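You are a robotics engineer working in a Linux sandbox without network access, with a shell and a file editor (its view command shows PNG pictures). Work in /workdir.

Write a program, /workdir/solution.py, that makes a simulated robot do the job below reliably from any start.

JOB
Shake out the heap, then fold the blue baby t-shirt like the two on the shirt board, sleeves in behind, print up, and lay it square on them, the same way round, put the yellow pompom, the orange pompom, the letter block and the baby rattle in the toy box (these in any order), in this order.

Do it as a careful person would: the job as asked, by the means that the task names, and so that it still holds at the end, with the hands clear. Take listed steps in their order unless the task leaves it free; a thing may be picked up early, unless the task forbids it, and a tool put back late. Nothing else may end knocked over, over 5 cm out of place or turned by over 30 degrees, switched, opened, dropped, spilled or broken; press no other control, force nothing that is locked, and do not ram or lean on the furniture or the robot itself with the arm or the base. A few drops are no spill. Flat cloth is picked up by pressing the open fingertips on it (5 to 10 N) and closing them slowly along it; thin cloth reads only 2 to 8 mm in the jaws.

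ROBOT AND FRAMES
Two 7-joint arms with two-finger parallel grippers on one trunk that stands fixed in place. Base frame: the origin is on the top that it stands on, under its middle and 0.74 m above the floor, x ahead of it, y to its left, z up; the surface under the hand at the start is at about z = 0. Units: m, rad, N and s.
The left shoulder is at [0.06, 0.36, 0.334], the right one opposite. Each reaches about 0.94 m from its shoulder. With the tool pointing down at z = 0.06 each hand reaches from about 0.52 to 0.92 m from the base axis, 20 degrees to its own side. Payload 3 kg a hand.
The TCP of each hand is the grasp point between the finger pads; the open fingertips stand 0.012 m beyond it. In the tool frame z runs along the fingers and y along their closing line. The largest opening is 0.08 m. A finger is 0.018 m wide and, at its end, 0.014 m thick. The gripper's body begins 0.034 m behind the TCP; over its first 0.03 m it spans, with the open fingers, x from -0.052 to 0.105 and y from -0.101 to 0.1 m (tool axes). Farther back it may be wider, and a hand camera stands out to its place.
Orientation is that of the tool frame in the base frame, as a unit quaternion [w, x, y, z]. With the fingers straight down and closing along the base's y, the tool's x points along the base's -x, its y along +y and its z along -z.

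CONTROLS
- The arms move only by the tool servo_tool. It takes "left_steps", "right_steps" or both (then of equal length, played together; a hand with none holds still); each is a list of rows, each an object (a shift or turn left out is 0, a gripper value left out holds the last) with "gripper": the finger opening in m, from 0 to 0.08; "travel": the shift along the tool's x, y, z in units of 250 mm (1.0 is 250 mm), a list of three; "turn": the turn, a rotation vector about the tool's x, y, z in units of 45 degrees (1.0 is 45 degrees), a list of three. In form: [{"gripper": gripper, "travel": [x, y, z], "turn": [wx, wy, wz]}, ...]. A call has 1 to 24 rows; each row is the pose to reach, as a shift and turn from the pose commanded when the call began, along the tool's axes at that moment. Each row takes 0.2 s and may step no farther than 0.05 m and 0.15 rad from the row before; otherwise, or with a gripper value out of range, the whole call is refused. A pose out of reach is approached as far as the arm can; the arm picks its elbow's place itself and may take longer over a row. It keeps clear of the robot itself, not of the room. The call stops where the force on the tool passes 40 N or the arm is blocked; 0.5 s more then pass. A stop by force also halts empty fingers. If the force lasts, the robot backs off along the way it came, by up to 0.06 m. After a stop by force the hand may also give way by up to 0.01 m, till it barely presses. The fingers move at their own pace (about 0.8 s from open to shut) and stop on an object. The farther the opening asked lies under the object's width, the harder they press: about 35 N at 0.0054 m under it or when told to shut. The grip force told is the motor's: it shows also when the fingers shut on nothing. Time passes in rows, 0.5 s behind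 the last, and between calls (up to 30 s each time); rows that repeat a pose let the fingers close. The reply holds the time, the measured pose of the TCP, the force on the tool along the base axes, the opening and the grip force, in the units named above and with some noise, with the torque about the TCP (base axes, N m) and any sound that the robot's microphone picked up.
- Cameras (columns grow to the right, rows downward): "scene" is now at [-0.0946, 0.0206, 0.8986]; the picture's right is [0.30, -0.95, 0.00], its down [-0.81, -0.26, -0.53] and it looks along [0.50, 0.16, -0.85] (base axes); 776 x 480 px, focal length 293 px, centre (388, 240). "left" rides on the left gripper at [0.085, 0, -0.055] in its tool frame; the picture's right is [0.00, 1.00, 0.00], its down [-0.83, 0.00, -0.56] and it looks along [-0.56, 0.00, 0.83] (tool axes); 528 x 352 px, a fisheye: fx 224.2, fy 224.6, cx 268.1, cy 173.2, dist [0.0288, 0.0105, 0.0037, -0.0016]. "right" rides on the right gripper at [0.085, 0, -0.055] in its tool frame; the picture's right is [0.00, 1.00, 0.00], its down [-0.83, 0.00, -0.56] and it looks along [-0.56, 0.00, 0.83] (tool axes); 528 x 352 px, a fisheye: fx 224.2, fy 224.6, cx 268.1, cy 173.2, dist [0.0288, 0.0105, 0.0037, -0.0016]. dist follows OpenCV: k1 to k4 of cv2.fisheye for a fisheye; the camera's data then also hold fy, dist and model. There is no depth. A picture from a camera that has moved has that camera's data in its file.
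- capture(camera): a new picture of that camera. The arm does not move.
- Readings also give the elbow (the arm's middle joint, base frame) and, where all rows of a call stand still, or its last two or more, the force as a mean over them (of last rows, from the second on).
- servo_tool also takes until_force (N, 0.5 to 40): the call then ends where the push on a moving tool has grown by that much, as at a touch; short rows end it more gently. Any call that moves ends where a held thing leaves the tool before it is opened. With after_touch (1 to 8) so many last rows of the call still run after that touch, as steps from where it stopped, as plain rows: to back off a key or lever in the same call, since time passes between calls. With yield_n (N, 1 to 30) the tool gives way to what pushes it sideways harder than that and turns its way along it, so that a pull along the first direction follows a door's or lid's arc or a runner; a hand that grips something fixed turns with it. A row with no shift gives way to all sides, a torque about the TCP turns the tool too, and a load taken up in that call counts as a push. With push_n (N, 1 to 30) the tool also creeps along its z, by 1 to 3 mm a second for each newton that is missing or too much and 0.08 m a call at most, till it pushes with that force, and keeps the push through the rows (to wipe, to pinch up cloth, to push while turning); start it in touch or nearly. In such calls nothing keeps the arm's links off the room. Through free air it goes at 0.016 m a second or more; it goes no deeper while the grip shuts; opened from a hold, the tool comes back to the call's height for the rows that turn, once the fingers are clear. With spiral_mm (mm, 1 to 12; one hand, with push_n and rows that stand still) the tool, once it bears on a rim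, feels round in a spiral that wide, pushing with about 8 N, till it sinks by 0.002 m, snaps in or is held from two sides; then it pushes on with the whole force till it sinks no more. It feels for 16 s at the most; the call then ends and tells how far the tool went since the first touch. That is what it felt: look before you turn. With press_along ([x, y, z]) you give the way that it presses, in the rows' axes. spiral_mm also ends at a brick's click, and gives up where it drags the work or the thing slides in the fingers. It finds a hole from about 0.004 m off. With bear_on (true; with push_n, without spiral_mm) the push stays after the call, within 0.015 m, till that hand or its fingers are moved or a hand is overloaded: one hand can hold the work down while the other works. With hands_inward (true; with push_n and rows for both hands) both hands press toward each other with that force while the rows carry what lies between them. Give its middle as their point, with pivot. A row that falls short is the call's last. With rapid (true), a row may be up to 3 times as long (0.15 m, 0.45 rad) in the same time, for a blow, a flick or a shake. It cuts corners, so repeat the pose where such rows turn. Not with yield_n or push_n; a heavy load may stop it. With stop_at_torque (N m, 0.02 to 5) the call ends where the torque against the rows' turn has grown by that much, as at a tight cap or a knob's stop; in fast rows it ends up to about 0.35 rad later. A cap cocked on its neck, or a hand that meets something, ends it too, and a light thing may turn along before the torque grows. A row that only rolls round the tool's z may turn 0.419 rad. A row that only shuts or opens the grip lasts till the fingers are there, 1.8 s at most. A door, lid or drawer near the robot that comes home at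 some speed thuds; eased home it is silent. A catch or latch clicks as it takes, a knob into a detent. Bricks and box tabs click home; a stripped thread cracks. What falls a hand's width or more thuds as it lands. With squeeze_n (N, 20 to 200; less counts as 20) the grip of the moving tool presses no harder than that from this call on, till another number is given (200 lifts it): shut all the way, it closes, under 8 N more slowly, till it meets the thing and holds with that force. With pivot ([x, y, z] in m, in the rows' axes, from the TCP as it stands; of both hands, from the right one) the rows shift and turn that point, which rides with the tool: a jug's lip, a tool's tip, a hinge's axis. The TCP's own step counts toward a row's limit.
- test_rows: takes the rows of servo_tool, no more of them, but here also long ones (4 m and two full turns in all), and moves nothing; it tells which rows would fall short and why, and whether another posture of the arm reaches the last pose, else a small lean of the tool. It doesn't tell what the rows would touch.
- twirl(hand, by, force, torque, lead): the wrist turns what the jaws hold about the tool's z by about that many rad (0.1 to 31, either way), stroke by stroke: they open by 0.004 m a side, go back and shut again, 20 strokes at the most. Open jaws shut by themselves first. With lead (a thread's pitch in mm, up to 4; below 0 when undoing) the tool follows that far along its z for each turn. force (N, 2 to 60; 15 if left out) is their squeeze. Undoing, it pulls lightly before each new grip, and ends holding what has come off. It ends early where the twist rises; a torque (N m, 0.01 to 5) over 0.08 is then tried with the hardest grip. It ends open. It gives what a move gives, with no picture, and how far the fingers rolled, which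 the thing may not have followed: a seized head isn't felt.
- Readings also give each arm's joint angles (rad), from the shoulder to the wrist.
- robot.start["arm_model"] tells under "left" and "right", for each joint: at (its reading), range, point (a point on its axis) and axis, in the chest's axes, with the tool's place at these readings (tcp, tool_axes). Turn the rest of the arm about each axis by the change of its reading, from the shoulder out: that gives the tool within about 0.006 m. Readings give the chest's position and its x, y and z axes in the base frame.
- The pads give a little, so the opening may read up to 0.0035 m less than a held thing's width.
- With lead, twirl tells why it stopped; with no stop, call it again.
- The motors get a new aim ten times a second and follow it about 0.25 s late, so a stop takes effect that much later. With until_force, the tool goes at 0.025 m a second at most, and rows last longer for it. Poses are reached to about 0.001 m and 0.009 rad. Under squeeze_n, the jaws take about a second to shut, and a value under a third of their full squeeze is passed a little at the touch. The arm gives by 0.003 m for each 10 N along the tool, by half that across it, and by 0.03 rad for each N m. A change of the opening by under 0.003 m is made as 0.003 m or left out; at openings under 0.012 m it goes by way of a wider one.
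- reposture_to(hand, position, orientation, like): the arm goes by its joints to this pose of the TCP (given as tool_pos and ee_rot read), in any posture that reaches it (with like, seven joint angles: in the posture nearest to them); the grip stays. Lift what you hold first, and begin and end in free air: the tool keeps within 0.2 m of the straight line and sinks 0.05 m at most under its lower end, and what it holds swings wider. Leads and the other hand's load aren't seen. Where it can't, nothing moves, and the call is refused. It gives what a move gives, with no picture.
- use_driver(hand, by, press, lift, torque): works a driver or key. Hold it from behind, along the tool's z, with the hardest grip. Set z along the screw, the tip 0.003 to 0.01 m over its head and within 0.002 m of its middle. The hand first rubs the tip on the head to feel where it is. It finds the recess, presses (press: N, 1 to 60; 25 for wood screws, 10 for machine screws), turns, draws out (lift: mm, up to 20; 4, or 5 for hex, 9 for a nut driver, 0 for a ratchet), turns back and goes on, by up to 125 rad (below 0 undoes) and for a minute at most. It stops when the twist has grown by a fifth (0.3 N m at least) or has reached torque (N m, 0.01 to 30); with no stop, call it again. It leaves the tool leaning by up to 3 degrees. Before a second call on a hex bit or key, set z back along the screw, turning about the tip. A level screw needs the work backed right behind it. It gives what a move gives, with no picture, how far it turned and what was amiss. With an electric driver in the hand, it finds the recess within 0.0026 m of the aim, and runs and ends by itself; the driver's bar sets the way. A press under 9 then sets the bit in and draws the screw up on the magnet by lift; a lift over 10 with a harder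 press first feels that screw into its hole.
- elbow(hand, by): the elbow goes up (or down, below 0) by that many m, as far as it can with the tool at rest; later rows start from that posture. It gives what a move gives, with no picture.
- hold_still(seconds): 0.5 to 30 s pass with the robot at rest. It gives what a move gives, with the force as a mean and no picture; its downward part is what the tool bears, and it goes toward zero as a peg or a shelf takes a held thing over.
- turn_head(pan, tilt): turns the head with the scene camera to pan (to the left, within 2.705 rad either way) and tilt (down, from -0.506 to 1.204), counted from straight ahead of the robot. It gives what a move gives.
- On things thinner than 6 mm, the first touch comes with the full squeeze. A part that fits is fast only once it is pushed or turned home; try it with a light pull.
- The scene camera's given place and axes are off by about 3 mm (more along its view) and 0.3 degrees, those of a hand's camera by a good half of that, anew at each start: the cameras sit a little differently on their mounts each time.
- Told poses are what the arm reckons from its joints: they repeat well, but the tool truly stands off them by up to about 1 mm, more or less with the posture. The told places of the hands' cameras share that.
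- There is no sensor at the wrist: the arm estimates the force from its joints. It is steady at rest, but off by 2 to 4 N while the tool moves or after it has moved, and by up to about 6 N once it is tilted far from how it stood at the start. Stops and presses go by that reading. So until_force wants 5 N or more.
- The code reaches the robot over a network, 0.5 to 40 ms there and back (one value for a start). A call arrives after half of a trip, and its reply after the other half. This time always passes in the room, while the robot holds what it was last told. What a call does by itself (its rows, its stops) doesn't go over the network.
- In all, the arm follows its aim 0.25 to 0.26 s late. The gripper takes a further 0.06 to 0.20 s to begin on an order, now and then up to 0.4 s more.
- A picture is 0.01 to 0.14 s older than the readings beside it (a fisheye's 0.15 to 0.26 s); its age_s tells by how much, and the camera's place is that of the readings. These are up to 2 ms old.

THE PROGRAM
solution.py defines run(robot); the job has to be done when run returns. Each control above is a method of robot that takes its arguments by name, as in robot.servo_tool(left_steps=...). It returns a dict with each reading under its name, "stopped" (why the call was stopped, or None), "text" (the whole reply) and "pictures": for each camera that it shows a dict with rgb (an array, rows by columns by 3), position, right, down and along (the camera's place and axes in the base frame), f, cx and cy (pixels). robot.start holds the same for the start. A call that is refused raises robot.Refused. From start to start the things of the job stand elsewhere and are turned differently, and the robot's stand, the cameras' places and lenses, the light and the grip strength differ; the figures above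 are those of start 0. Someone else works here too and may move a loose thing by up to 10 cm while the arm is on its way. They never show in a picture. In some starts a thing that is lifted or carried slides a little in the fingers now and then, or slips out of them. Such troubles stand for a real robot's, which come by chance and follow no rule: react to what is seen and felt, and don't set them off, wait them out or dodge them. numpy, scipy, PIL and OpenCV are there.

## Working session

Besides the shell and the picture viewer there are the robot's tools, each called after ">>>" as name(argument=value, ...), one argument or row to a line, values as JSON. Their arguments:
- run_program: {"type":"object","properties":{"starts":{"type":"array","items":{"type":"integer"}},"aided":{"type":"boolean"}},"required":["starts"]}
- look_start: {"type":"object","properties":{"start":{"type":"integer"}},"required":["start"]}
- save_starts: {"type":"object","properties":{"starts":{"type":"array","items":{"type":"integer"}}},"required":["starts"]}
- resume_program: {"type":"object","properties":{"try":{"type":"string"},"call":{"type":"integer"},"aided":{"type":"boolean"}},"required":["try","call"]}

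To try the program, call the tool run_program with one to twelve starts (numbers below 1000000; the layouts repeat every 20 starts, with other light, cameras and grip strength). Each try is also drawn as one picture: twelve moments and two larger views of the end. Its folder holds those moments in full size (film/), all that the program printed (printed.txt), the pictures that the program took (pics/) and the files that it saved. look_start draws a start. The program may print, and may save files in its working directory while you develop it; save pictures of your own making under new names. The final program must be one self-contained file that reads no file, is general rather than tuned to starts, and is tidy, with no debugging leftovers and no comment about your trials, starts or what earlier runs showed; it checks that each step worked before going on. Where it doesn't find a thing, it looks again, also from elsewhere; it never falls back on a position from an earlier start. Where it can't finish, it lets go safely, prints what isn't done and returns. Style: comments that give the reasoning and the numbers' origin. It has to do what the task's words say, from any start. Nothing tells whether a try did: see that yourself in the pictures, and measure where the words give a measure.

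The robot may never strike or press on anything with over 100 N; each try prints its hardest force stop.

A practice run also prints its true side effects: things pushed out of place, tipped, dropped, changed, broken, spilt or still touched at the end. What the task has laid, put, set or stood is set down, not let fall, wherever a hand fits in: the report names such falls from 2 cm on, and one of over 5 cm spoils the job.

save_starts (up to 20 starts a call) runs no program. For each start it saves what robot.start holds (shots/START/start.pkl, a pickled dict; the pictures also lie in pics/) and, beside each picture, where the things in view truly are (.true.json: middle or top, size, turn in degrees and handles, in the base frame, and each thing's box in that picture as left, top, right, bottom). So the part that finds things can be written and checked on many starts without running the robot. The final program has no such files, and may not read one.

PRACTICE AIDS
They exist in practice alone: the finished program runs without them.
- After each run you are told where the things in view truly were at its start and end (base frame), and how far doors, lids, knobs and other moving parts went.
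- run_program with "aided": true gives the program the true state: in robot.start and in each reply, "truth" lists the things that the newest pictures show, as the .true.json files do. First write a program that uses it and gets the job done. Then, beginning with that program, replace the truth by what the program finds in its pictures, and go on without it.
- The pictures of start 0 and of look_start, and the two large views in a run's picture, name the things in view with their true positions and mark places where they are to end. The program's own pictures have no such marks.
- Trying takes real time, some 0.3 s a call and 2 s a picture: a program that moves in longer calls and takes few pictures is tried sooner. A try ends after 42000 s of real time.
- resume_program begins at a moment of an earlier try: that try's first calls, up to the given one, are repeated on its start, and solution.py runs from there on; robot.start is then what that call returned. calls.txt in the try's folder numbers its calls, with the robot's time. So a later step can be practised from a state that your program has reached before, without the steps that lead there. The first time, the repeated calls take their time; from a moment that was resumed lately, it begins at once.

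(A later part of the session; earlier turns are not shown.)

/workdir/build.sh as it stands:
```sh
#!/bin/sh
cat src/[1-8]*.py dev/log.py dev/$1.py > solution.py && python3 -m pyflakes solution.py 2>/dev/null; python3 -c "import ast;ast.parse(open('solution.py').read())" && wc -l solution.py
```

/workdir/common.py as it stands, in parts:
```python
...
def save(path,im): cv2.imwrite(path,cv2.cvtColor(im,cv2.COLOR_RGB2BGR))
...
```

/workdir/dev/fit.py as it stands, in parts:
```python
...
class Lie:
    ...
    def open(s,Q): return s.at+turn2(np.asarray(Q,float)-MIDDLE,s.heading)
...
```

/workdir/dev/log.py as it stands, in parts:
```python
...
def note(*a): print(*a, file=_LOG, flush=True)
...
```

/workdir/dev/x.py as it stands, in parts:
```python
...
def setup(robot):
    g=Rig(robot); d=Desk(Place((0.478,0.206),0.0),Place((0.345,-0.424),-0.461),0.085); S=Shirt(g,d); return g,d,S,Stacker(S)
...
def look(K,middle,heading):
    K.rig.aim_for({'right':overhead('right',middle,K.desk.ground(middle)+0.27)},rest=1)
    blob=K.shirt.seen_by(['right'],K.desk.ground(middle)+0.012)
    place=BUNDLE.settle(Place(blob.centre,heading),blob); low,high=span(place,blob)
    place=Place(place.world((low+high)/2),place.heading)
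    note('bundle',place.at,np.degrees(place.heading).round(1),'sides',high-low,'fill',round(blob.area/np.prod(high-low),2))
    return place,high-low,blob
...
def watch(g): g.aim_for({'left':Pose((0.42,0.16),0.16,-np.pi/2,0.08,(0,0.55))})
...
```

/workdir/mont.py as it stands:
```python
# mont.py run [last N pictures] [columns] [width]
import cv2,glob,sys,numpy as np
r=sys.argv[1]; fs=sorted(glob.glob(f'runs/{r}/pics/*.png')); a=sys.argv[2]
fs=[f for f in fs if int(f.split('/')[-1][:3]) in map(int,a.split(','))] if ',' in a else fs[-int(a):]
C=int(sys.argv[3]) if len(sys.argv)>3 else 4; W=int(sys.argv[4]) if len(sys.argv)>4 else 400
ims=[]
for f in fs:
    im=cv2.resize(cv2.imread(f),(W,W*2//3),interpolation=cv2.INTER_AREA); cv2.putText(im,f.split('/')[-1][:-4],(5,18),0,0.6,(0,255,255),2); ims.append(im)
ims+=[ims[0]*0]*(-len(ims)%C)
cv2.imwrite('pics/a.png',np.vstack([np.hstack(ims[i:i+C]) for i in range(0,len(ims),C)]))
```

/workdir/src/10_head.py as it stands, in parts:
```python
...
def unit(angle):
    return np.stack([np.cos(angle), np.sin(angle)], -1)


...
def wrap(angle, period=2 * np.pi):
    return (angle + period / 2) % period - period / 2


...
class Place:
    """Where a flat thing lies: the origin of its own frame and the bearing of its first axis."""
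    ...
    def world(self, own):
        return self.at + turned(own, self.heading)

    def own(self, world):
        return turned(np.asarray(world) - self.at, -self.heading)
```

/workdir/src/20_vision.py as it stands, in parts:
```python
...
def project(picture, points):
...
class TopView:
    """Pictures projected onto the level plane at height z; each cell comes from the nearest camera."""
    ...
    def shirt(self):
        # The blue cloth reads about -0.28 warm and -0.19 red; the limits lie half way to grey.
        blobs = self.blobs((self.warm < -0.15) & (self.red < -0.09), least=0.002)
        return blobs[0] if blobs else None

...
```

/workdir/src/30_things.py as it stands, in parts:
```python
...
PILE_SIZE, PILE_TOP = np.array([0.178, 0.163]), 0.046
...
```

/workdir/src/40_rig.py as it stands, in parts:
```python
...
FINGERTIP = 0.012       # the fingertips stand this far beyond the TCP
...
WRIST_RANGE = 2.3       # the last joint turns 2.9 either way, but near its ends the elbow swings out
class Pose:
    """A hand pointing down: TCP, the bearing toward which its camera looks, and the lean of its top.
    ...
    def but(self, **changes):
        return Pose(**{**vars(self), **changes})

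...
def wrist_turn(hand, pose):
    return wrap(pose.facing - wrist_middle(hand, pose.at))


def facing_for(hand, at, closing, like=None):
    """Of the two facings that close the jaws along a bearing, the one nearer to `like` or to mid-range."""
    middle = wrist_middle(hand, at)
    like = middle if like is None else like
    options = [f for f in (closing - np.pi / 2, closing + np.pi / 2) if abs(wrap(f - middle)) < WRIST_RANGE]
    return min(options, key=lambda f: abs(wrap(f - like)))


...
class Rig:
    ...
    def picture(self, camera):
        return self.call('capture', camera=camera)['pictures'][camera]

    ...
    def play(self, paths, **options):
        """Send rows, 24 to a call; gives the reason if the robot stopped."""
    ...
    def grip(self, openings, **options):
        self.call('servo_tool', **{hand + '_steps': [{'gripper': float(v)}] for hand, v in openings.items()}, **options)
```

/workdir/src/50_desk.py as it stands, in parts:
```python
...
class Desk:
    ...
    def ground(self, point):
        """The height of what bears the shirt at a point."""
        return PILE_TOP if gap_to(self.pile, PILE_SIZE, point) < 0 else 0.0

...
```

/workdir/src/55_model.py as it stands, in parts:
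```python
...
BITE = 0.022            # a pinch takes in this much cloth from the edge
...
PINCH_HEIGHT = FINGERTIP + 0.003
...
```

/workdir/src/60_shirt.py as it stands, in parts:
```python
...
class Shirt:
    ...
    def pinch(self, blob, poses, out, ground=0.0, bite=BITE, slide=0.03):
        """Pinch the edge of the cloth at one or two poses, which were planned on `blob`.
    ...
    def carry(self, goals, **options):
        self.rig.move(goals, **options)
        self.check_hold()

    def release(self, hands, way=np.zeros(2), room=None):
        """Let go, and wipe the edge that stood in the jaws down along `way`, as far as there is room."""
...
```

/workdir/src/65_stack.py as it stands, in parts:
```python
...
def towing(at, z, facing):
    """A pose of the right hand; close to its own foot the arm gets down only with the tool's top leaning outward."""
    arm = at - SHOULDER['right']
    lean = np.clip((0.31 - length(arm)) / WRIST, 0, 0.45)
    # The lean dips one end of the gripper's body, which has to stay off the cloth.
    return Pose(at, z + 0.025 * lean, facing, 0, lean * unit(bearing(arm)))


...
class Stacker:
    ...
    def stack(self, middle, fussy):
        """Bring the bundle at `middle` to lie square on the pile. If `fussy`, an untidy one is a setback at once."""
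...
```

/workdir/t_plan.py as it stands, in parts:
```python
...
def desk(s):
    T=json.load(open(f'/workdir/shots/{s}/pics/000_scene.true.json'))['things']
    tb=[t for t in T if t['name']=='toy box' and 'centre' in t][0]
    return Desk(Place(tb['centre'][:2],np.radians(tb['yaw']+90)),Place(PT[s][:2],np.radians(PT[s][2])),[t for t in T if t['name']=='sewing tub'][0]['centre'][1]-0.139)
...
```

View /workdir/pics/a.png

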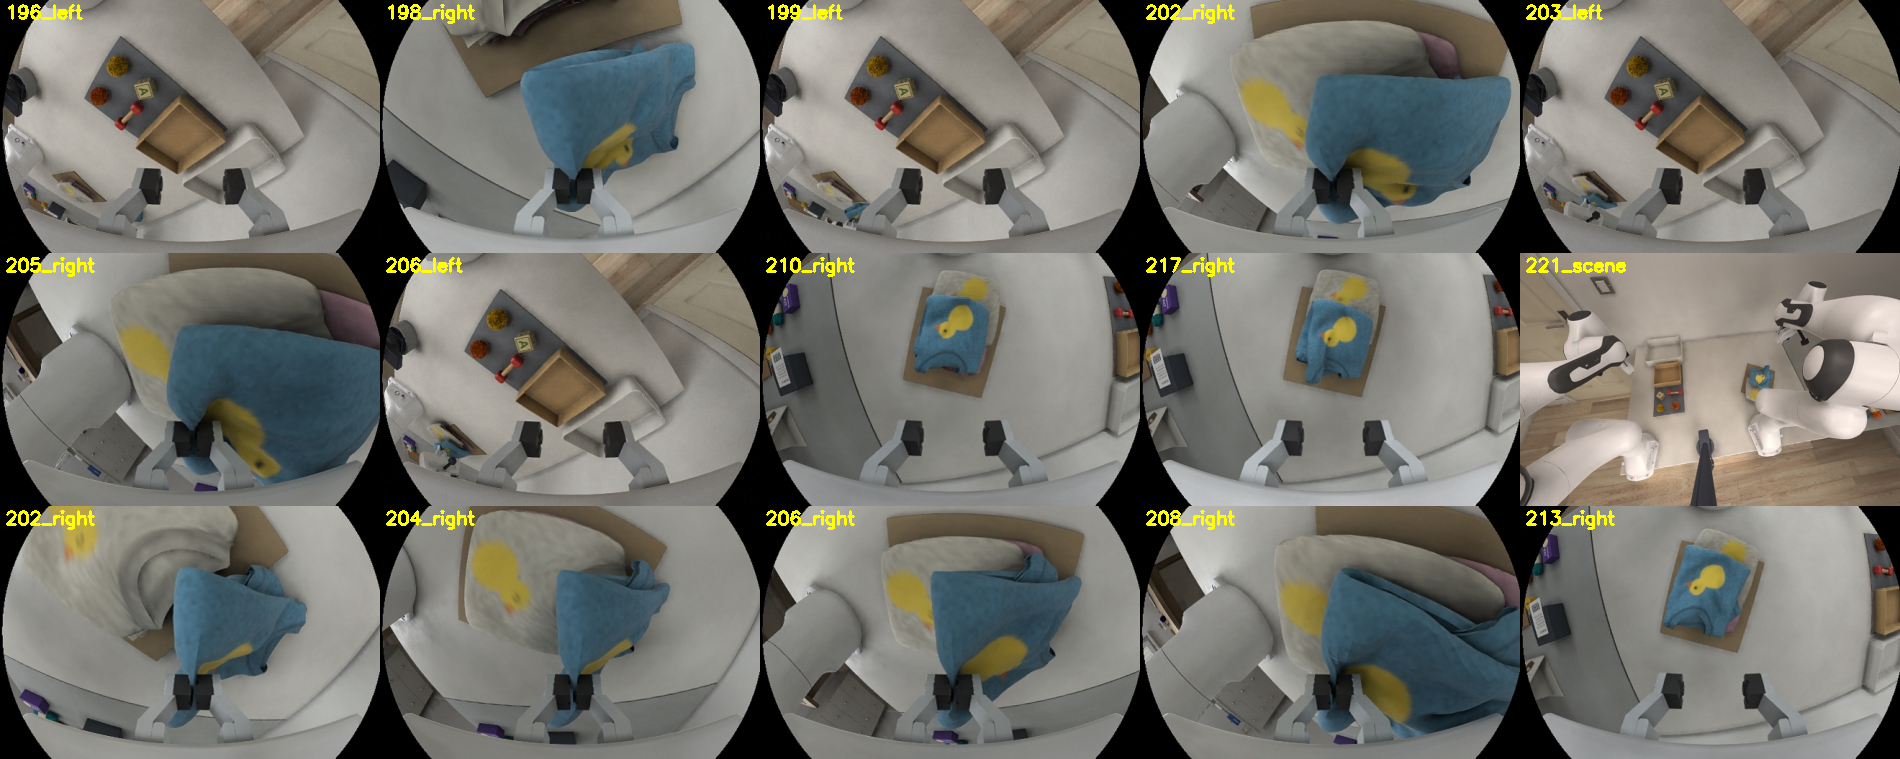

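```bash
cd /workdir; cat > dev/x1.py <<'E'
def side_hang(K,place,sides,blob,aim,ground,bite=0.03,side=1,tilt=0.14,rest=3,shift=0.0):
    S,g=K.shirt,K.rig
    out,way=place.heading+side*np.pi/2,unit(aim.heading+side*np.pi/2); grip=np.array((shift,side*(sides[1]/2-bite))); drop=sides[1]-bite
    far,end=aim.world((shift,-side*sides[1]/2)),aim.world(grip)
    touch,low=ground+FINGERTIP+drop+0.005,ground+FINGERTIP+0.015
    for flip in (0,1):
        at=place.world(grip); pose=Pose(at,PINCH_HEIGHT+0.004,facing_for('right',at,out)+np.pi*flip,lean=tilt*unit(out))
        f=pose.facing+aim.heading-place.heading; over=towing(far,touch+0.03,f)
        if all(abs(wrist_turn('right',p))<WRIST_RANGE for p in (pose,over)): break
    pose=S.pinch(blob,{'right':pose},out,K.desk.ground(place.at),bite=bite,slide=0)[0]['right']
    up=pose.but(at=pose.at-0.7*drop*unit(out),z=max(over.z,pose.z+drop+0.03),lean=(0,0)); g.picture('right')
    S.carry({'right':[pose.but(z=pose.z+0.03,at=pose.at-0.01*unit(out)),up]},step=0.03); g.picture('right'); g.picture('left')
    S.carry({'right':[over]},step=0.03,rest=rest); g.picture('right'); g.picture('left')
    S.carry({'right':[towing(far,touch,f),towing(far+0.55*(end-far),low+0.6*(touch-low),f),towing(end,low,f)]},step=0.02); g.picture('right')
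    S.release(['right'],way,lambda p,z:np.ones(p.shape[:-1]))
    place,sides,blob=look(K,aim.at,aim.heading)
    note('laid',aim.own(place.at),np.degrees(wrap(place.heading-aim.heading)).round(1)); return place,sides,blob
def run(robot):
  try:
    g,d,S,K=setup(robot); watch(g)
    b=look(K,np.array([0.398,-0.253]),np.radians(248.5))
    b=side_hang(K,*b,Place((0.45,-0.15),np.radians(290)),0)
    b=side_hang(K,*b,d.pile,PILE_TOP)
  except Exception as e: note('FAILED',traceback.format_exc()[-600:])
E
cat dev/x_common.py dev/x1.py > dev/x.py; ./build.sh x
```

```text
1804 solution.py
```

>>> resume_program(
  try="025_start16",
  call=157,
  aided=true,
)

```text
start 16: the program ran to its end; ended at 271 s after 41 calls; force stops 0; side effects: none; picture: runs/028_start16/film.png
truly, at the start (base frame, m): blue baby t-shirt middle [0.446, -0.035, 0.03], its own corners (two of the hem, then the upper outer ends) [[0.431, -0.007, 0.001], [0.494, 0.018, 0.002], [0.523, -0.001, 0.001], [0.384, -0.088, 0.002]], the middle of its top edge [0.482, -0.023, 0.034], 22% lying open; pompom middle [0.254, 0.255, 0.028], turned -90.0 degrees; toy box top [0.479, 0.205, 0.01], turned -90.0 degrees; pompom middle [0.254, 0.16, 0.028], turned -90.0 degrees; letter block middle [0.334, 0.256, 0.024], turned -36.0 degrees; baby rattle middle [0.344, 0.163, 0.021], turned -96.0 degrees; toy box middle [0.479, 0.205, 0.031], turned -90.0 degrees; toy board middle [0.389, 0.205, 0.003], turned -90.0 degrees; light switch rocker middle [0.785, 0.45, 0.453], turned to 7.0 degrees (shut -7.0, open 7.0); sewing tub middle [0.679, 0.23, 0.035], turned -90.0 degrees
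truly, at the end (base frame, m): blue baby t-shirt middle [0.34, -0.403, 0.056], its own corners (two of the hem, then the upper outer ends) [[0.425, -0.401, 0.054], [0.357, -0.455, 0.048], [0.314, -0.423, 0.048], [0.388, -0.334, 0.013]], the middle of its top edge [0.432, -0.432, 0.054], 34% lying open; pompom middle [0.254, 0.255, 0.028], turned -90.0 degrees; toy box top [0.479, 0.205, 0.01], turned -90.0 degrees; pompom middle [0.254, 0.16, 0.028], turned -90.0 degrees; letter block middle [0.334, 0.256, 0.024], turned -36.0 degrees; baby rattle middle [0.344, 0.163, 0.021], turned -96.0 degrees; toy box middle [0.479, 0.205, 0.031], turned -90.0 degrees; toy board middle [0.389, 0.205, 0.003], turned -90.0 degrees; folded baby t-shirt middle [0.343, -0.431, 0.036], turned -117.0 degrees; sewing tub middle [0.679, 0.23, 0.035], turned -90.0 degrees; folded baby t-shirt middle [0.347, -0.436, 0.016], turned -118.0 degrees; shirt board middle [0.348, -0.43, 0.003], turned -117.0 degrees
truly, parts that move: light switch rocker turns from -7 (shut) to 7 (open) degrees: 7 at the start, 7 to 7 on the way, 7 at the end
```

```bash
cd /workdir; grep -av '#' runs/028_start16/log.txt | grep -av truth | cut -c1-220 | tail -20; python3 mont.py 028_start16 16 4 450
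```

```text
bundle [ 0.398 -0.254] 248.4 sides [0.162 0.142] fill 0.97
bundle [ 0.446 -0.148] 285.2 sides [0.169 0.179] fill 0.91
laid [-0.004 -0.003] -4.8
bundle [ 0.343 -0.412] -27.8 sides [0.173 0.191] fill 0.91
laid [-0.008  0.01 ] -1.4
```

View /workdir/pics/a.png

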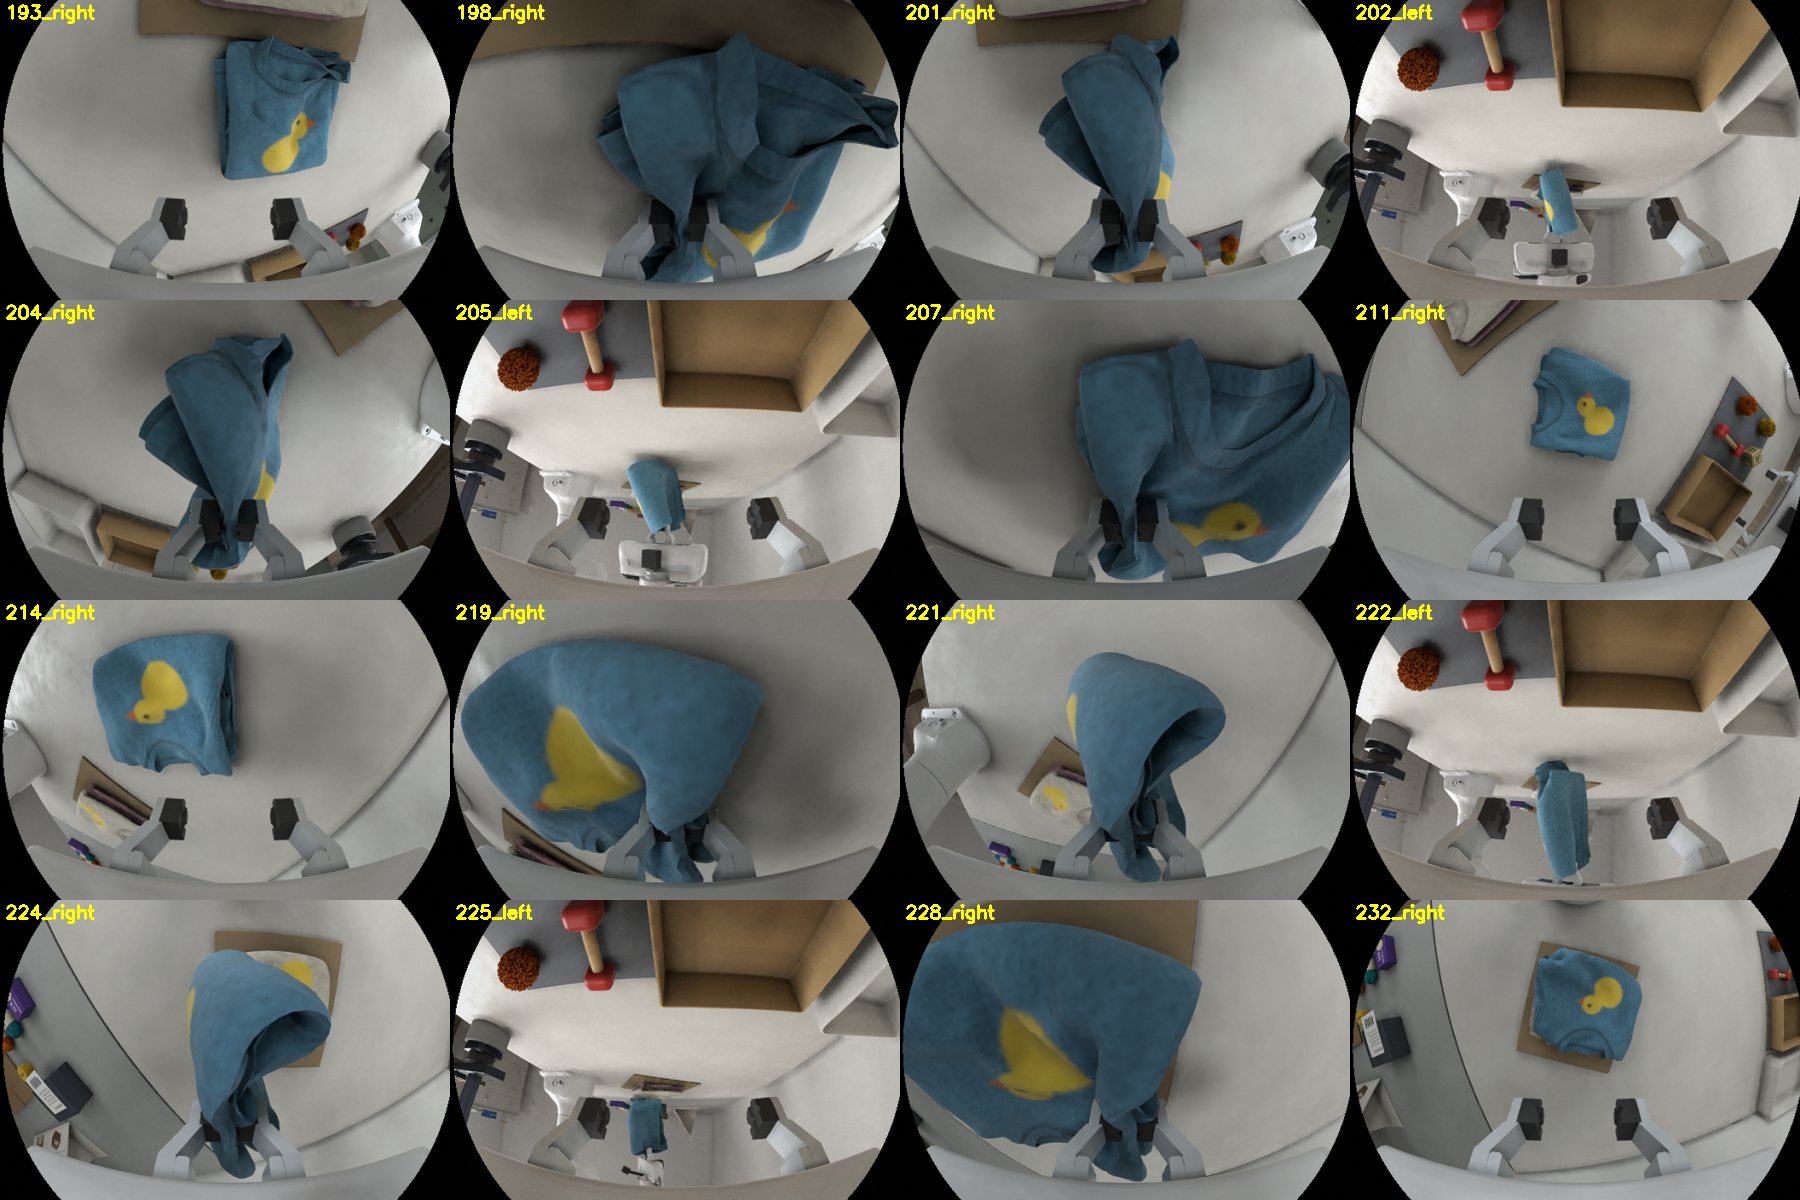

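```bash
cd /workdir; cat > tv.py <<'E'
# top views of pictures: tv.py run:n[:z] ... -> pics/a.png (crop round the blue shirt)
import sys,glob,json,os
for f in sorted(glob.glob('/workdir/src/[1-2]*.py')): exec(open(f).read())
from PIL import Image
tiles=[]; HALF=float(os.environ.get('H',0.14)); N=int(os.environ.get('N',420))
for a in sys.argv[1:]:
    r,n,*z=a.split(':'); z=float(z[0]) if z else 0.012
    f=glob.glob(f'/workdir/runs/{r}/pics/{int(n):03d}_*.png')[0]
    p=json.load(open(f[:-4]+'.json')); p['rgb']=np.array(Image.open(f).convert('RGB'))
    b=TopView([p],z).shirt(); c=b.centre
    g=c+HALF-2*HALF/N*np.stack(np.meshgrid(np.arange(N),np.arange(N),indexing='ij'),-1)
    u,v=project(p,np.dstack([g,np.full((N,N),z)]))
    im=cv2.remap(p['rgb'],np.float32(u-.5),np.float32(v-.5),cv2.INTER_CUBIC)
    im=np.clip(im*1.25,0,255).astype(np.uint8)
    cv2.putText(im,a[2:],(3,14),0,0.45,(255,255,0),1); cv2.line(im,(5,N-6),(5+int(0.05*N/2/HALF),N-6),(255,0,0),2); tiles.append(im)
cols=int(os.environ.get('C',4))
while len(tiles)%cols and len(tiles)>cols: tiles.append(0*tiles[0])
Image.fromarray(np.vstack([np.hstack(tiles[i:i+cols]) for i in range(0,len(tiles),cols)])).save('/workdir/pics/a.png')
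E
python3 tv.py 028_start16:193 028_start16:211 028_start16:214 028_start16:232:0.058
```

```text
(no output)
```

View /workdir/pics/a.png

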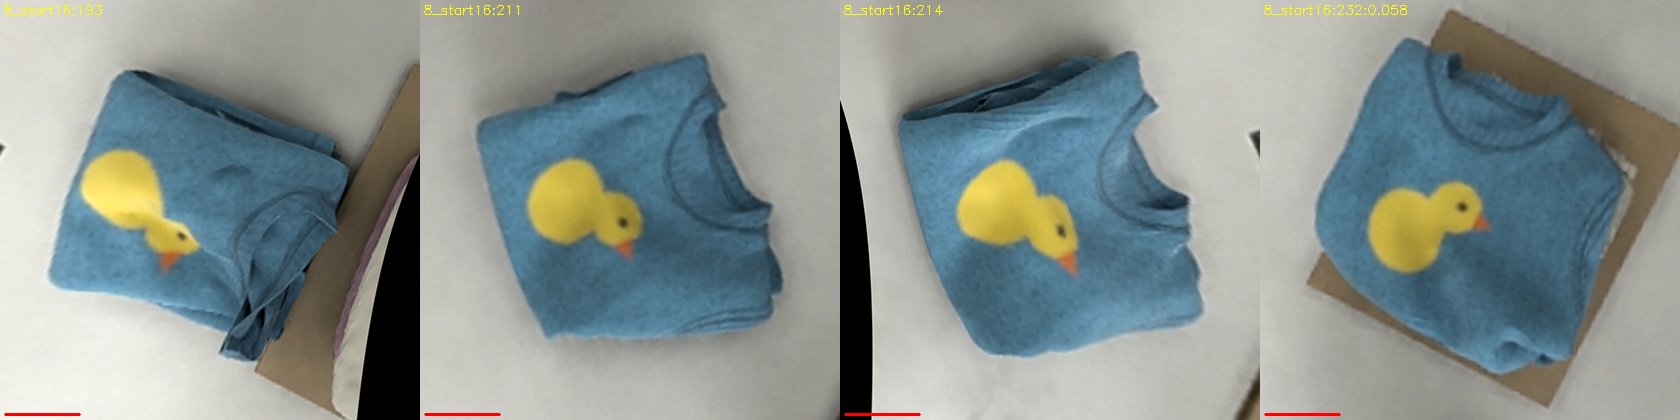

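```bash
cd /workdir; cat > dev/x1.py <<'E'
def page(K,place,sides,blob,aim,ground,bite=0.03,rest=3,inset=0.012):
    S,g=K.shirt,K.rig
    out,way=place.heading,unit(aim.heading); grip=(sides[0]/2-inset-bite,0); drop=grip[0]+sides[0]/2
    fold,end=aim.world((-sides[0]/2,0)),aim.world(grip)
    touch,low=ground+FINGERTIP+drop+0.005,ground+FINGERTIP+0.015
    for side in (0,1):
        at=place.world(grip); pose=Pose(at,PINCH_HEIGHT+0.004,facing_for('right',at,out)+np.pi*side,lean=0.14*unit(out))
        f=pose.facing+aim.heading-out+np.pi; over=towing(fold,touch+0.03,f)
        if all(abs(wrist_turn('right',p))<WRIST_RANGE for p in (pose,over)): break
    pose=S.pinch(blob,{'right':pose},out,bite=bite,slide=0)[0]['right']
    up=pose.but(at=pose.at-0.7*drop*unit(out),z=over.z,lean=(0,0)); g.picture('right')
    S.carry({'right':[pose.but(z=pose.z+0.03,at=pose.at-0.01*unit(out)),up,over]},step=0.03,rest=rest); g.picture('right'); g.picture('left')
    S.carry({'right':[towing(fold,touch,f),towing(fold+0.55*(end-fold),low+0.6*(touch-low),f)]},step=0.02); g.picture('right')
    S.carry({'right':[towing(end,low,f)]},step=0.02); g.picture('right')
    S.release(['right'],way,lambda p,z:np.ones(p.shape[:-1]))
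    place,sides,blob=look(K,aim.at,aim.heading)
    note('laid',aim.own(place.at),np.degrees(wrap(place.heading-aim.heading)).round(1)); return place,sides,blob
def run(robot):
  try:
    g,d,S,K=setup(robot); watch(g)
    place,sides,blob=look(K,np.array([0.398,-0.253]),np.radians(248.5))
    out=place.heading+np.pi; at=place.world((BITE-sides[0]/2,0))
    pose=S.pinch(blob,{'right':Pose(at,PINCH_HEIGHT,facing_for('right',at,out))},out,slide=0)[0]['right']
    S.carry({'right':[pose.but(z=0.03),pose.but(z=0.03,at=pose.at+0.1*unit(out))]},step=0.025); S.release(['right'],unit(out))
    b=look(K,place.at+0.1*unit(out),place.heading)
    b=page(K,*b,Place((0.45,-0.17),np.radians(100)),0)
    b=page(K,*b,d.pile,PILE_TOP)
  except Exception as e: note('FAILED',traceback.format_exc()[-600:])
E
cat dev/x_common.py dev/x1.py > dev/x.py; ./build.sh x
```

```text
1808 solution.py
```

>>> resume_program(
  try="025_start16",
  call=157,
  aided=true,
)

```text
start 16: the program ran to its end; ended at 283 s after 50 calls; force stops 1, the hardest at 40 N; side effects: none; picture: runs/029_start16/film.png
truly, at the start (base frame, m): blue baby t-shirt middle [0.446, -0.035, 0.03], its own corners (two of the hem, then the upper outer ends) [[0.431, -0.007, 0.001], [0.494, 0.018, 0.002], [0.523, -0.001, 0.001], [0.384, -0.088, 0.002]], the middle of its top edge [0.482, -0.023, 0.034], 22% lying open; pompom middle [0.254, 0.255, 0.028], turned -90.0 degrees; toy box top [0.479, 0.205, 0.01], turned -90.0 degrees; pompom middle [0.254, 0.16, 0.028], turned -90.0 degrees; letter block middle [0.334, 0.256, 0.024], turned -36.0 degrees; baby rattle middle [0.344, 0.163, 0.021], turned -96.0 degrees; toy box middle [0.479, 0.205, 0.031], turned -90.0 degrees; toy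 board middle [0.389, 0.205, 0.003], turned -90.0 degrees; light switch rocker middle [0.785, 0.45, 0.453], turned to 7.0 degrees (shut -7.0, open 7.0); sewing tub middle [0.679, 0.23, 0.035], turned -90.0 degrees
truly, at the end (base frame, m): blue baby t-shirt middle [0.328, -0.352, 0.044], its own corners (two of the hem, then the upper outer ends) [[0.396, -0.255, 0.015], [0.406, -0.268, 0.01], [0.256, -0.415, 0.049], [0.286, -0.313, 0.078]], the middle of its top edge [0.4, -0.451, 0.051], 36% lying open; pompom middle [0.254, 0.255, 0.028], turned -90.0 degrees; toy box top [0.479, 0.205, 0.01], turned -90.0 degrees; pompom middle [0.254, 0.16, 0.028], turned -90.0 degrees; letter block middle [0.334, 0.256, 0.024], turned -36.0 degrees; baby rattle middle [0.344, 0.163, 0.021], turned -96.0 degrees; toy box middle [0.479, 0.205, 0.031], turned -90.0 degrees; toy board middle [0.389, 0.205, 0.003], turned -90.0 degrees; folded baby t-shirt middle [0.343, -0.431, 0.036], turned -117.0 degrees; sewing tub middle [0.679, 0.23, 0.035], turned -90.0 degrees; folded baby t-shirt middle [0.347, -0.436, 0.016], turned -118.0 degrees; shirt board middle [0.348, -0.43, 0.003], turned -117.0 degrees
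truly, parts that move: light switch rocker turns from -7 (shut) to 7 (open) degrees: 7 at the start, 7 to 7 on the way, 7 at the end
```

```bash
cd /workdir; grep -av '#' runs/029_start16/log.txt | grep -av truth | cut -c1-220 | tail -20; python3 mont.py 029_start16 15 5 380
```

```text
bundle [ 0.398 -0.254] 248.1 sides [0.162 0.142] fill 0.97
bundle [ 0.43  -0.165] 243.1 sides [0.163 0.142] fill 0.97
bundle [ 0.449 -0.15 ] 91.1 sides [0.186 0.161] fill 0.88
laid [ 0.02  -0.002] -8.9
bundle [ 0.341 -0.368] -18.3 sides [0.174 0.242] fill 0.64
laid [-0.029  0.048] 8.1
```

View /workdir/pics/a.png

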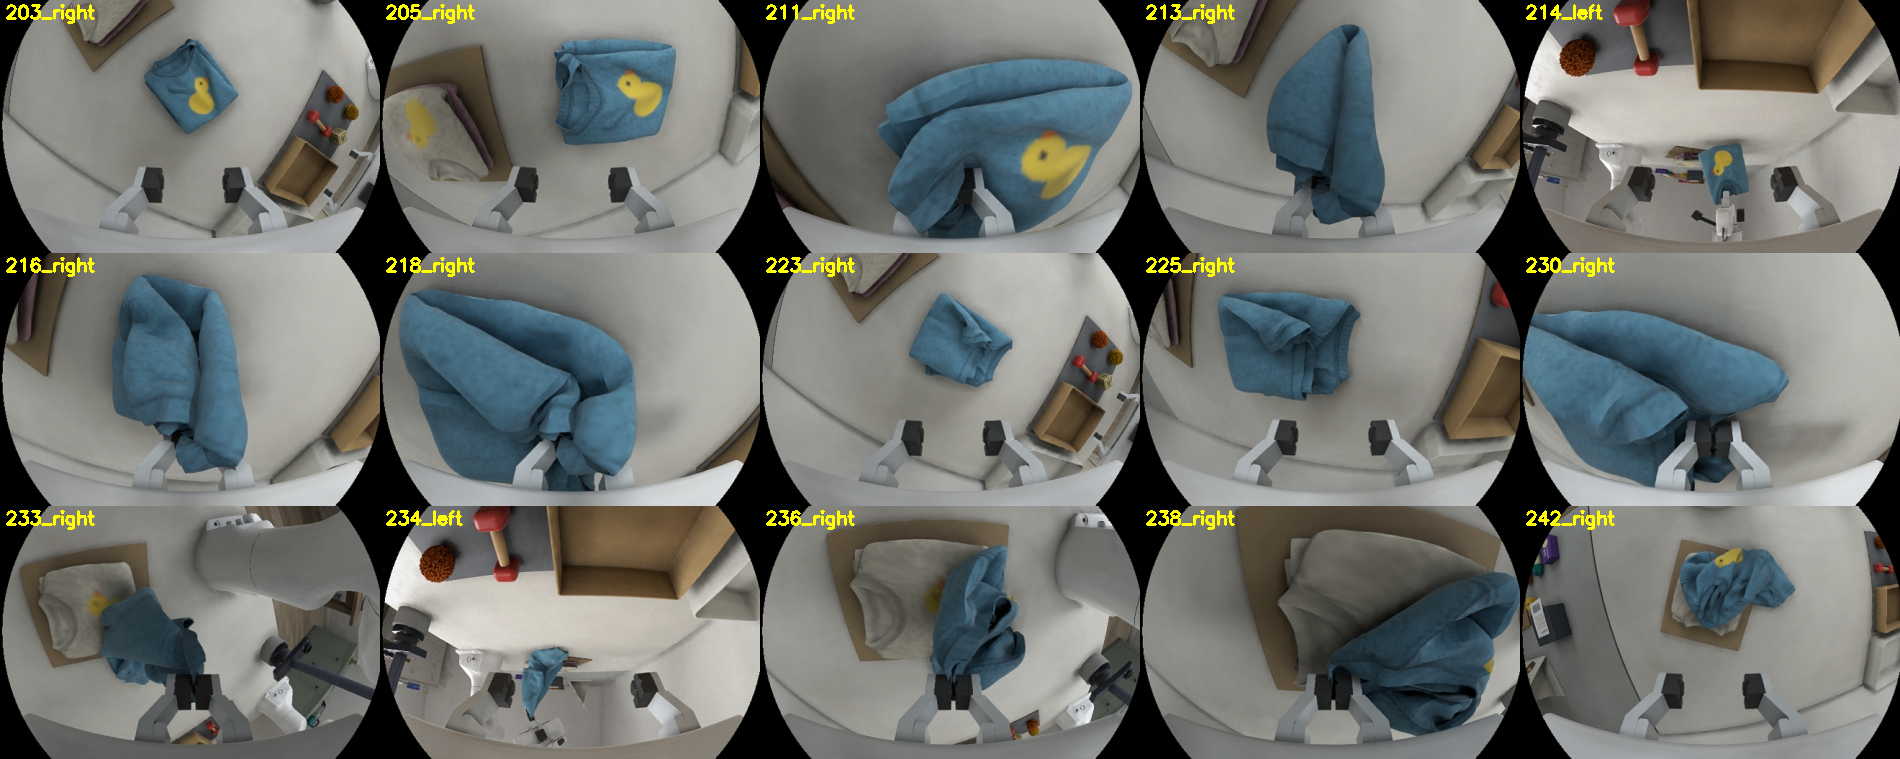

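```bash
cd /workdir; grep -a "truth\|^bundle\|pic" runs/028_start16/log.txt | cut -c1-330 | head -8; python3 - <<'E'
import re,json,numpy as np
L=open('/workdir/runs/028_start16/log.txt').read().split('\n'); last=None
for l in L:
    if 'truth' in l: last=json.loads(l.split('truth',1)[1])
    m=re.match(r'bundle \[\s*(\S+)\s+(\S+?)\s*\] (\S+)',l)
    if m:
        x,y,h=map(float,m.groups()); h=np.radians(h); R=np.array([[np.cos(h),np.sin(h)],[-np.sin(h),np.cos(h)]])
        print(l)
        for k,v in last.items():
            a=np.array(v) if isinstance(v,list) else None
            if a is not None and a.shape[-1]==3: a=a.reshape(-1,3); print('  ',k,np.c_[(a[:,:2]-(x,y))@R.T,a[:,2]].round(3).tolist())
E
```

```text
   #3 pic right
      truth {"centre":[0.406,-0.251,0.015],"corners":[[0.313,-0.293,0.012],[0.43,-0.348,0.017],[0.494,-0.209,0.012],[0.365,-0.16,0.017]],"top_z":0.049,"own_corners":[[0.407,-0.32,0.009],[0.362,-0.317,0.014],[0.4,-0.247,0.005],[0.458,-0.261,0.009]],"lies_open":0.25,"neck":[0.366,-0.317,0.031]}
bundle [ 0.398 -0.254] 248.4 sides [0.162 0.142] fill 0.97
   #5 pic right
      truth {"centre":[0.406,-0.251,0.015],"corners":[[0.313,-0.293,0.012],[0.43,-0.348,0.017],[0.494,-0.209,0.012],[0.365,-0.16,0.017]],"top_z":0.049,"own_corners":[[0.407,-0.32,0.009],[0.362,-0.317,0.014],[0.4,-0.247,0.005],[0.458,-0.261,0.009]],"lies_open":0.25,"neck":[0.366,-0.317,0.031]}
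   #10 pic right
      truth {"centre":[0.403,-0.25,0.014],"corners":[[0.312,-0.292,0.011],[0.426,-0.344,0.026],[0.486,-0.216,0.021],[0.368,-0.158,0.017]],"top_z":0.05,"own_corners":[[0.402,-0.318,0.009],[0.361,-0.317,0.014],[0.398,-0.246,0.005],[0.443,-0.256,0.011]],"lies_open":0.23,"neck":[0.361,-0.32,0.023]}
   #12 pic right
bundle [ 0.398 -0.254] 248.4 sides [0.162 0.142] fill 0.97
   centre [[-0.006, 0.006, 0.015]]
   corners [[0.068, -0.065, 0.012], [0.076, 0.064, 0.017], [-0.077, 0.073, 0.012], [-0.075, -0.065, 0.017]]
   own_corners [[0.058, 0.033, 0.009], [0.072, -0.01, 0.014], [-0.007, -0.001, 0.005], [-0.016, 0.058, 0.009]]
   neck [[0.07, -0.007, 0.031]]
bundle [ 0.446 -0.148] 285.2 sides [0.169 0.179] fill 0.91
   centre [[-0.002, 0.01, 0.015]]
   corners [[-0.07, -0.065, 0.018], [0.087, -0.073, 0.008], [0.074, 0.089, 0.022], [-0.079, 0.085, 0.014]]
   own_corners [[0.059, 0.056, 0.007], [0.087, -0.073, 0.008], [0.027, -0.032, 0.006], [-0.019, 0.08, 0.01]]
   neck [[0.077, 0.02, 0.002]]
bundle [ 0.343 -0.412] -27.8 sides [0.173 0.191] fill 0.91
   centre [[-0.007, 0.007, 0.056]]
   corners [[-0.066, -0.09, 0.059], [0.071, -0.076, 0.054], [0.084, 0.094, 0.053], [-0.065, 0.088, 0.036]]
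   own_corners [[0.067, 0.048, 0.054], [0.032, -0.032, 0.048], [-0.021, -0.023, 0.048], [0.003, 0.09, 0.013]]
   neck [[0.088, 0.024, 0.054]]
```

```bash
cd /workdir; cat > dev/x1.py <<'E'
def quick(K,place,sides,blob,edge,bite,tilt):
    """edge: own bearing of the pinched edge."""
    S,g=K.shirt,K.rig
    out=place.heading+edge; way=unit(out); size=sides[0] if abs(np.cos(edge))>0.5 else sides[1]; drop=size-bite
    at=place.at+(size/2-bite)*way
    pose=Pose(at,PINCH_HEIGHT+0.004,facing_for('right',at,out),lean=tilt*way)
    pose=S.pinch(blob,{'right':pose},out,bite=bite,slide=0)[0]['right']; at=pose.at
    P=lambda u,z: Pose(at+u*way,z,pose.facing,0)
    top=PILE_TOP+FINGERTIP+drop+0.018; t=FINGERTIP+drop
    S.carry({'right':[P(0,0.04),P(-0.02,FINGERTIP+0.6*drop)]},step=0.03); g.picture('right')
    u0=-0.045
    rows=[P(-0.04,top-0.02),P(u0,top),P(u0+0.015,t)]+[P(u0+drop*np.sin(a),0.027+(t-0.027)*np.cos(a)) for a in np.radians([25,40,55,70,80,90])]
    g.play({'right':rows},rapid=True); g.picture('right')
    S.release(['right'],way,lambda p,z:np.ones(p.shape[:-1]))
    return look(K,place.at+(u0+drop)*way,place.heading)
def run(robot):
  try:
    g,d,S,K=setup(robot)
    b=look(K,np.array([0.398,-0.253]),np.radians(248.5))
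    b=quick(K,*b,np.pi,BITE,0)
    b=quick(K,*b,np.pi/2,0.03,0.14)
    b=quick(K,*b,-np.pi/2,0.03,0.14)
  except Exception as e: note('FAILED',traceback.format_exc()[-600:])
E
cat dev/x_common.py dev/x1.py > dev/x.py; ./build.sh x
```

```text
1803 solution.py
```

>>> resume_program(
  try="025_start16",
  call=157,
  aided=true,
)

```text
start 16: the program ran to its end; ended at 276 s after 44 calls; force stops 1, the hardest at 40 N; side effects: none; picture: runs/030_start16/film.png
truly, at the start (base frame, m): blue baby t-shirt middle [0.446, -0.035, 0.03], its own corners (two of the hem, then the upper outer ends) [[0.431, -0.007, 0.001], [0.494, 0.018, 0.002], [0.523, -0.001, 0.001], [0.384, -0.088, 0.002]], the middle of its top edge [0.482, -0.023, 0.034], 22% lying open; pompom middle [0.254, 0.255, 0.028], turned -90.0 degrees; toy box top [0.479, 0.205, 0.01], turned -90.0 degrees; pompom middle [0.254, 0.16, 0.028], turned -90.0 degrees; letter block middle [0.334, 0.256, 0.024], turned -36.0 degrees; baby rattle middle [0.344, 0.163, 0.021], turned -96.0 degrees; toy box middle [0.479, 0.205, 0.031], turned -90.0 degrees; toy board middle [0.389, 0.205, 0.003], turned -90.0 degrees; light switch rocker middle [0.785, 0.45, 0.453], turned to 7.0 degrees (shut -7.0, open 7.0); sewing tub middle [0.679, 0.23, 0.035], turned -90.0 degrees
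truly, at the end (base frame, m): blue baby t-shirt middle [0.365, -0.095, 0.01], its own corners (two of the hem, then the upper outer ends) [[0.391, -0.204, 0.002], [0.26, -0.137, 0.009], [0.331, -0.093, 0.005], [0.522, -0.18, 0.007]], the middle of its top edge [0.313, -0.159, 0.006], 42% lying open; pompom middle [0.254, 0.255, 0.028], turned -90.0 degrees; toy box top [0.479, 0.205, 0.01], turned -90.0 degrees; pompom middle [0.254, 0.16, 0.028], turned -90.0 degrees; letter block middle [0.334, 0.256, 0.024], turned -36.0 degrees; baby rattle middle [0.344, 0.163, 0.021], turned -96.0 degrees; toy board middle [0.389, 0.205, 0.003], turned -90.0 degrees; toy box middle [0.479, 0.205, 0.031], turned -90.0 degrees; folded baby t-shirt middle [0.343, -0.431, 0.036], turned -117.0 degrees; sewing tub middle [0.679, 0.23, 0.035], turned -90.0 degrees; folded baby t-shirt middle [0.347, -0.436, 0.016], turned -118.0 degrees; light switch rocker middle [0.785, 0.45, 0.453], turned to 7.0 degrees (shut -7.0, open 7.0); shirt board middle [0.348, -0.43, 0.003], turned -117.0 degrees
truly, parts that move: light switch rocker turns from -7 (shut) to 7 (open) degrees: 7 at the start, 7 to 7 on the way, 7 at the end
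```

```bash
cd /workdir; grep -av '#' runs/030_start16/log.txt | grep -av truth | cut -c1-220 | tail -20; python3 mont.py 030_start16 12 4 400
```

```text
bundle [ 0.398 -0.254] 248.6 sides [0.161 0.142] fill 0.97
bundle [ 0.438 -0.159] 248.7 sides [0.17  0.147] fill 0.9
bundle [ 0.475 -0.169] 242.7 sides [0.148 0.199] fill 0.85
bundle [ 0.389 -0.113] 243.7 sides [0.168 0.284] fill 0.8
```

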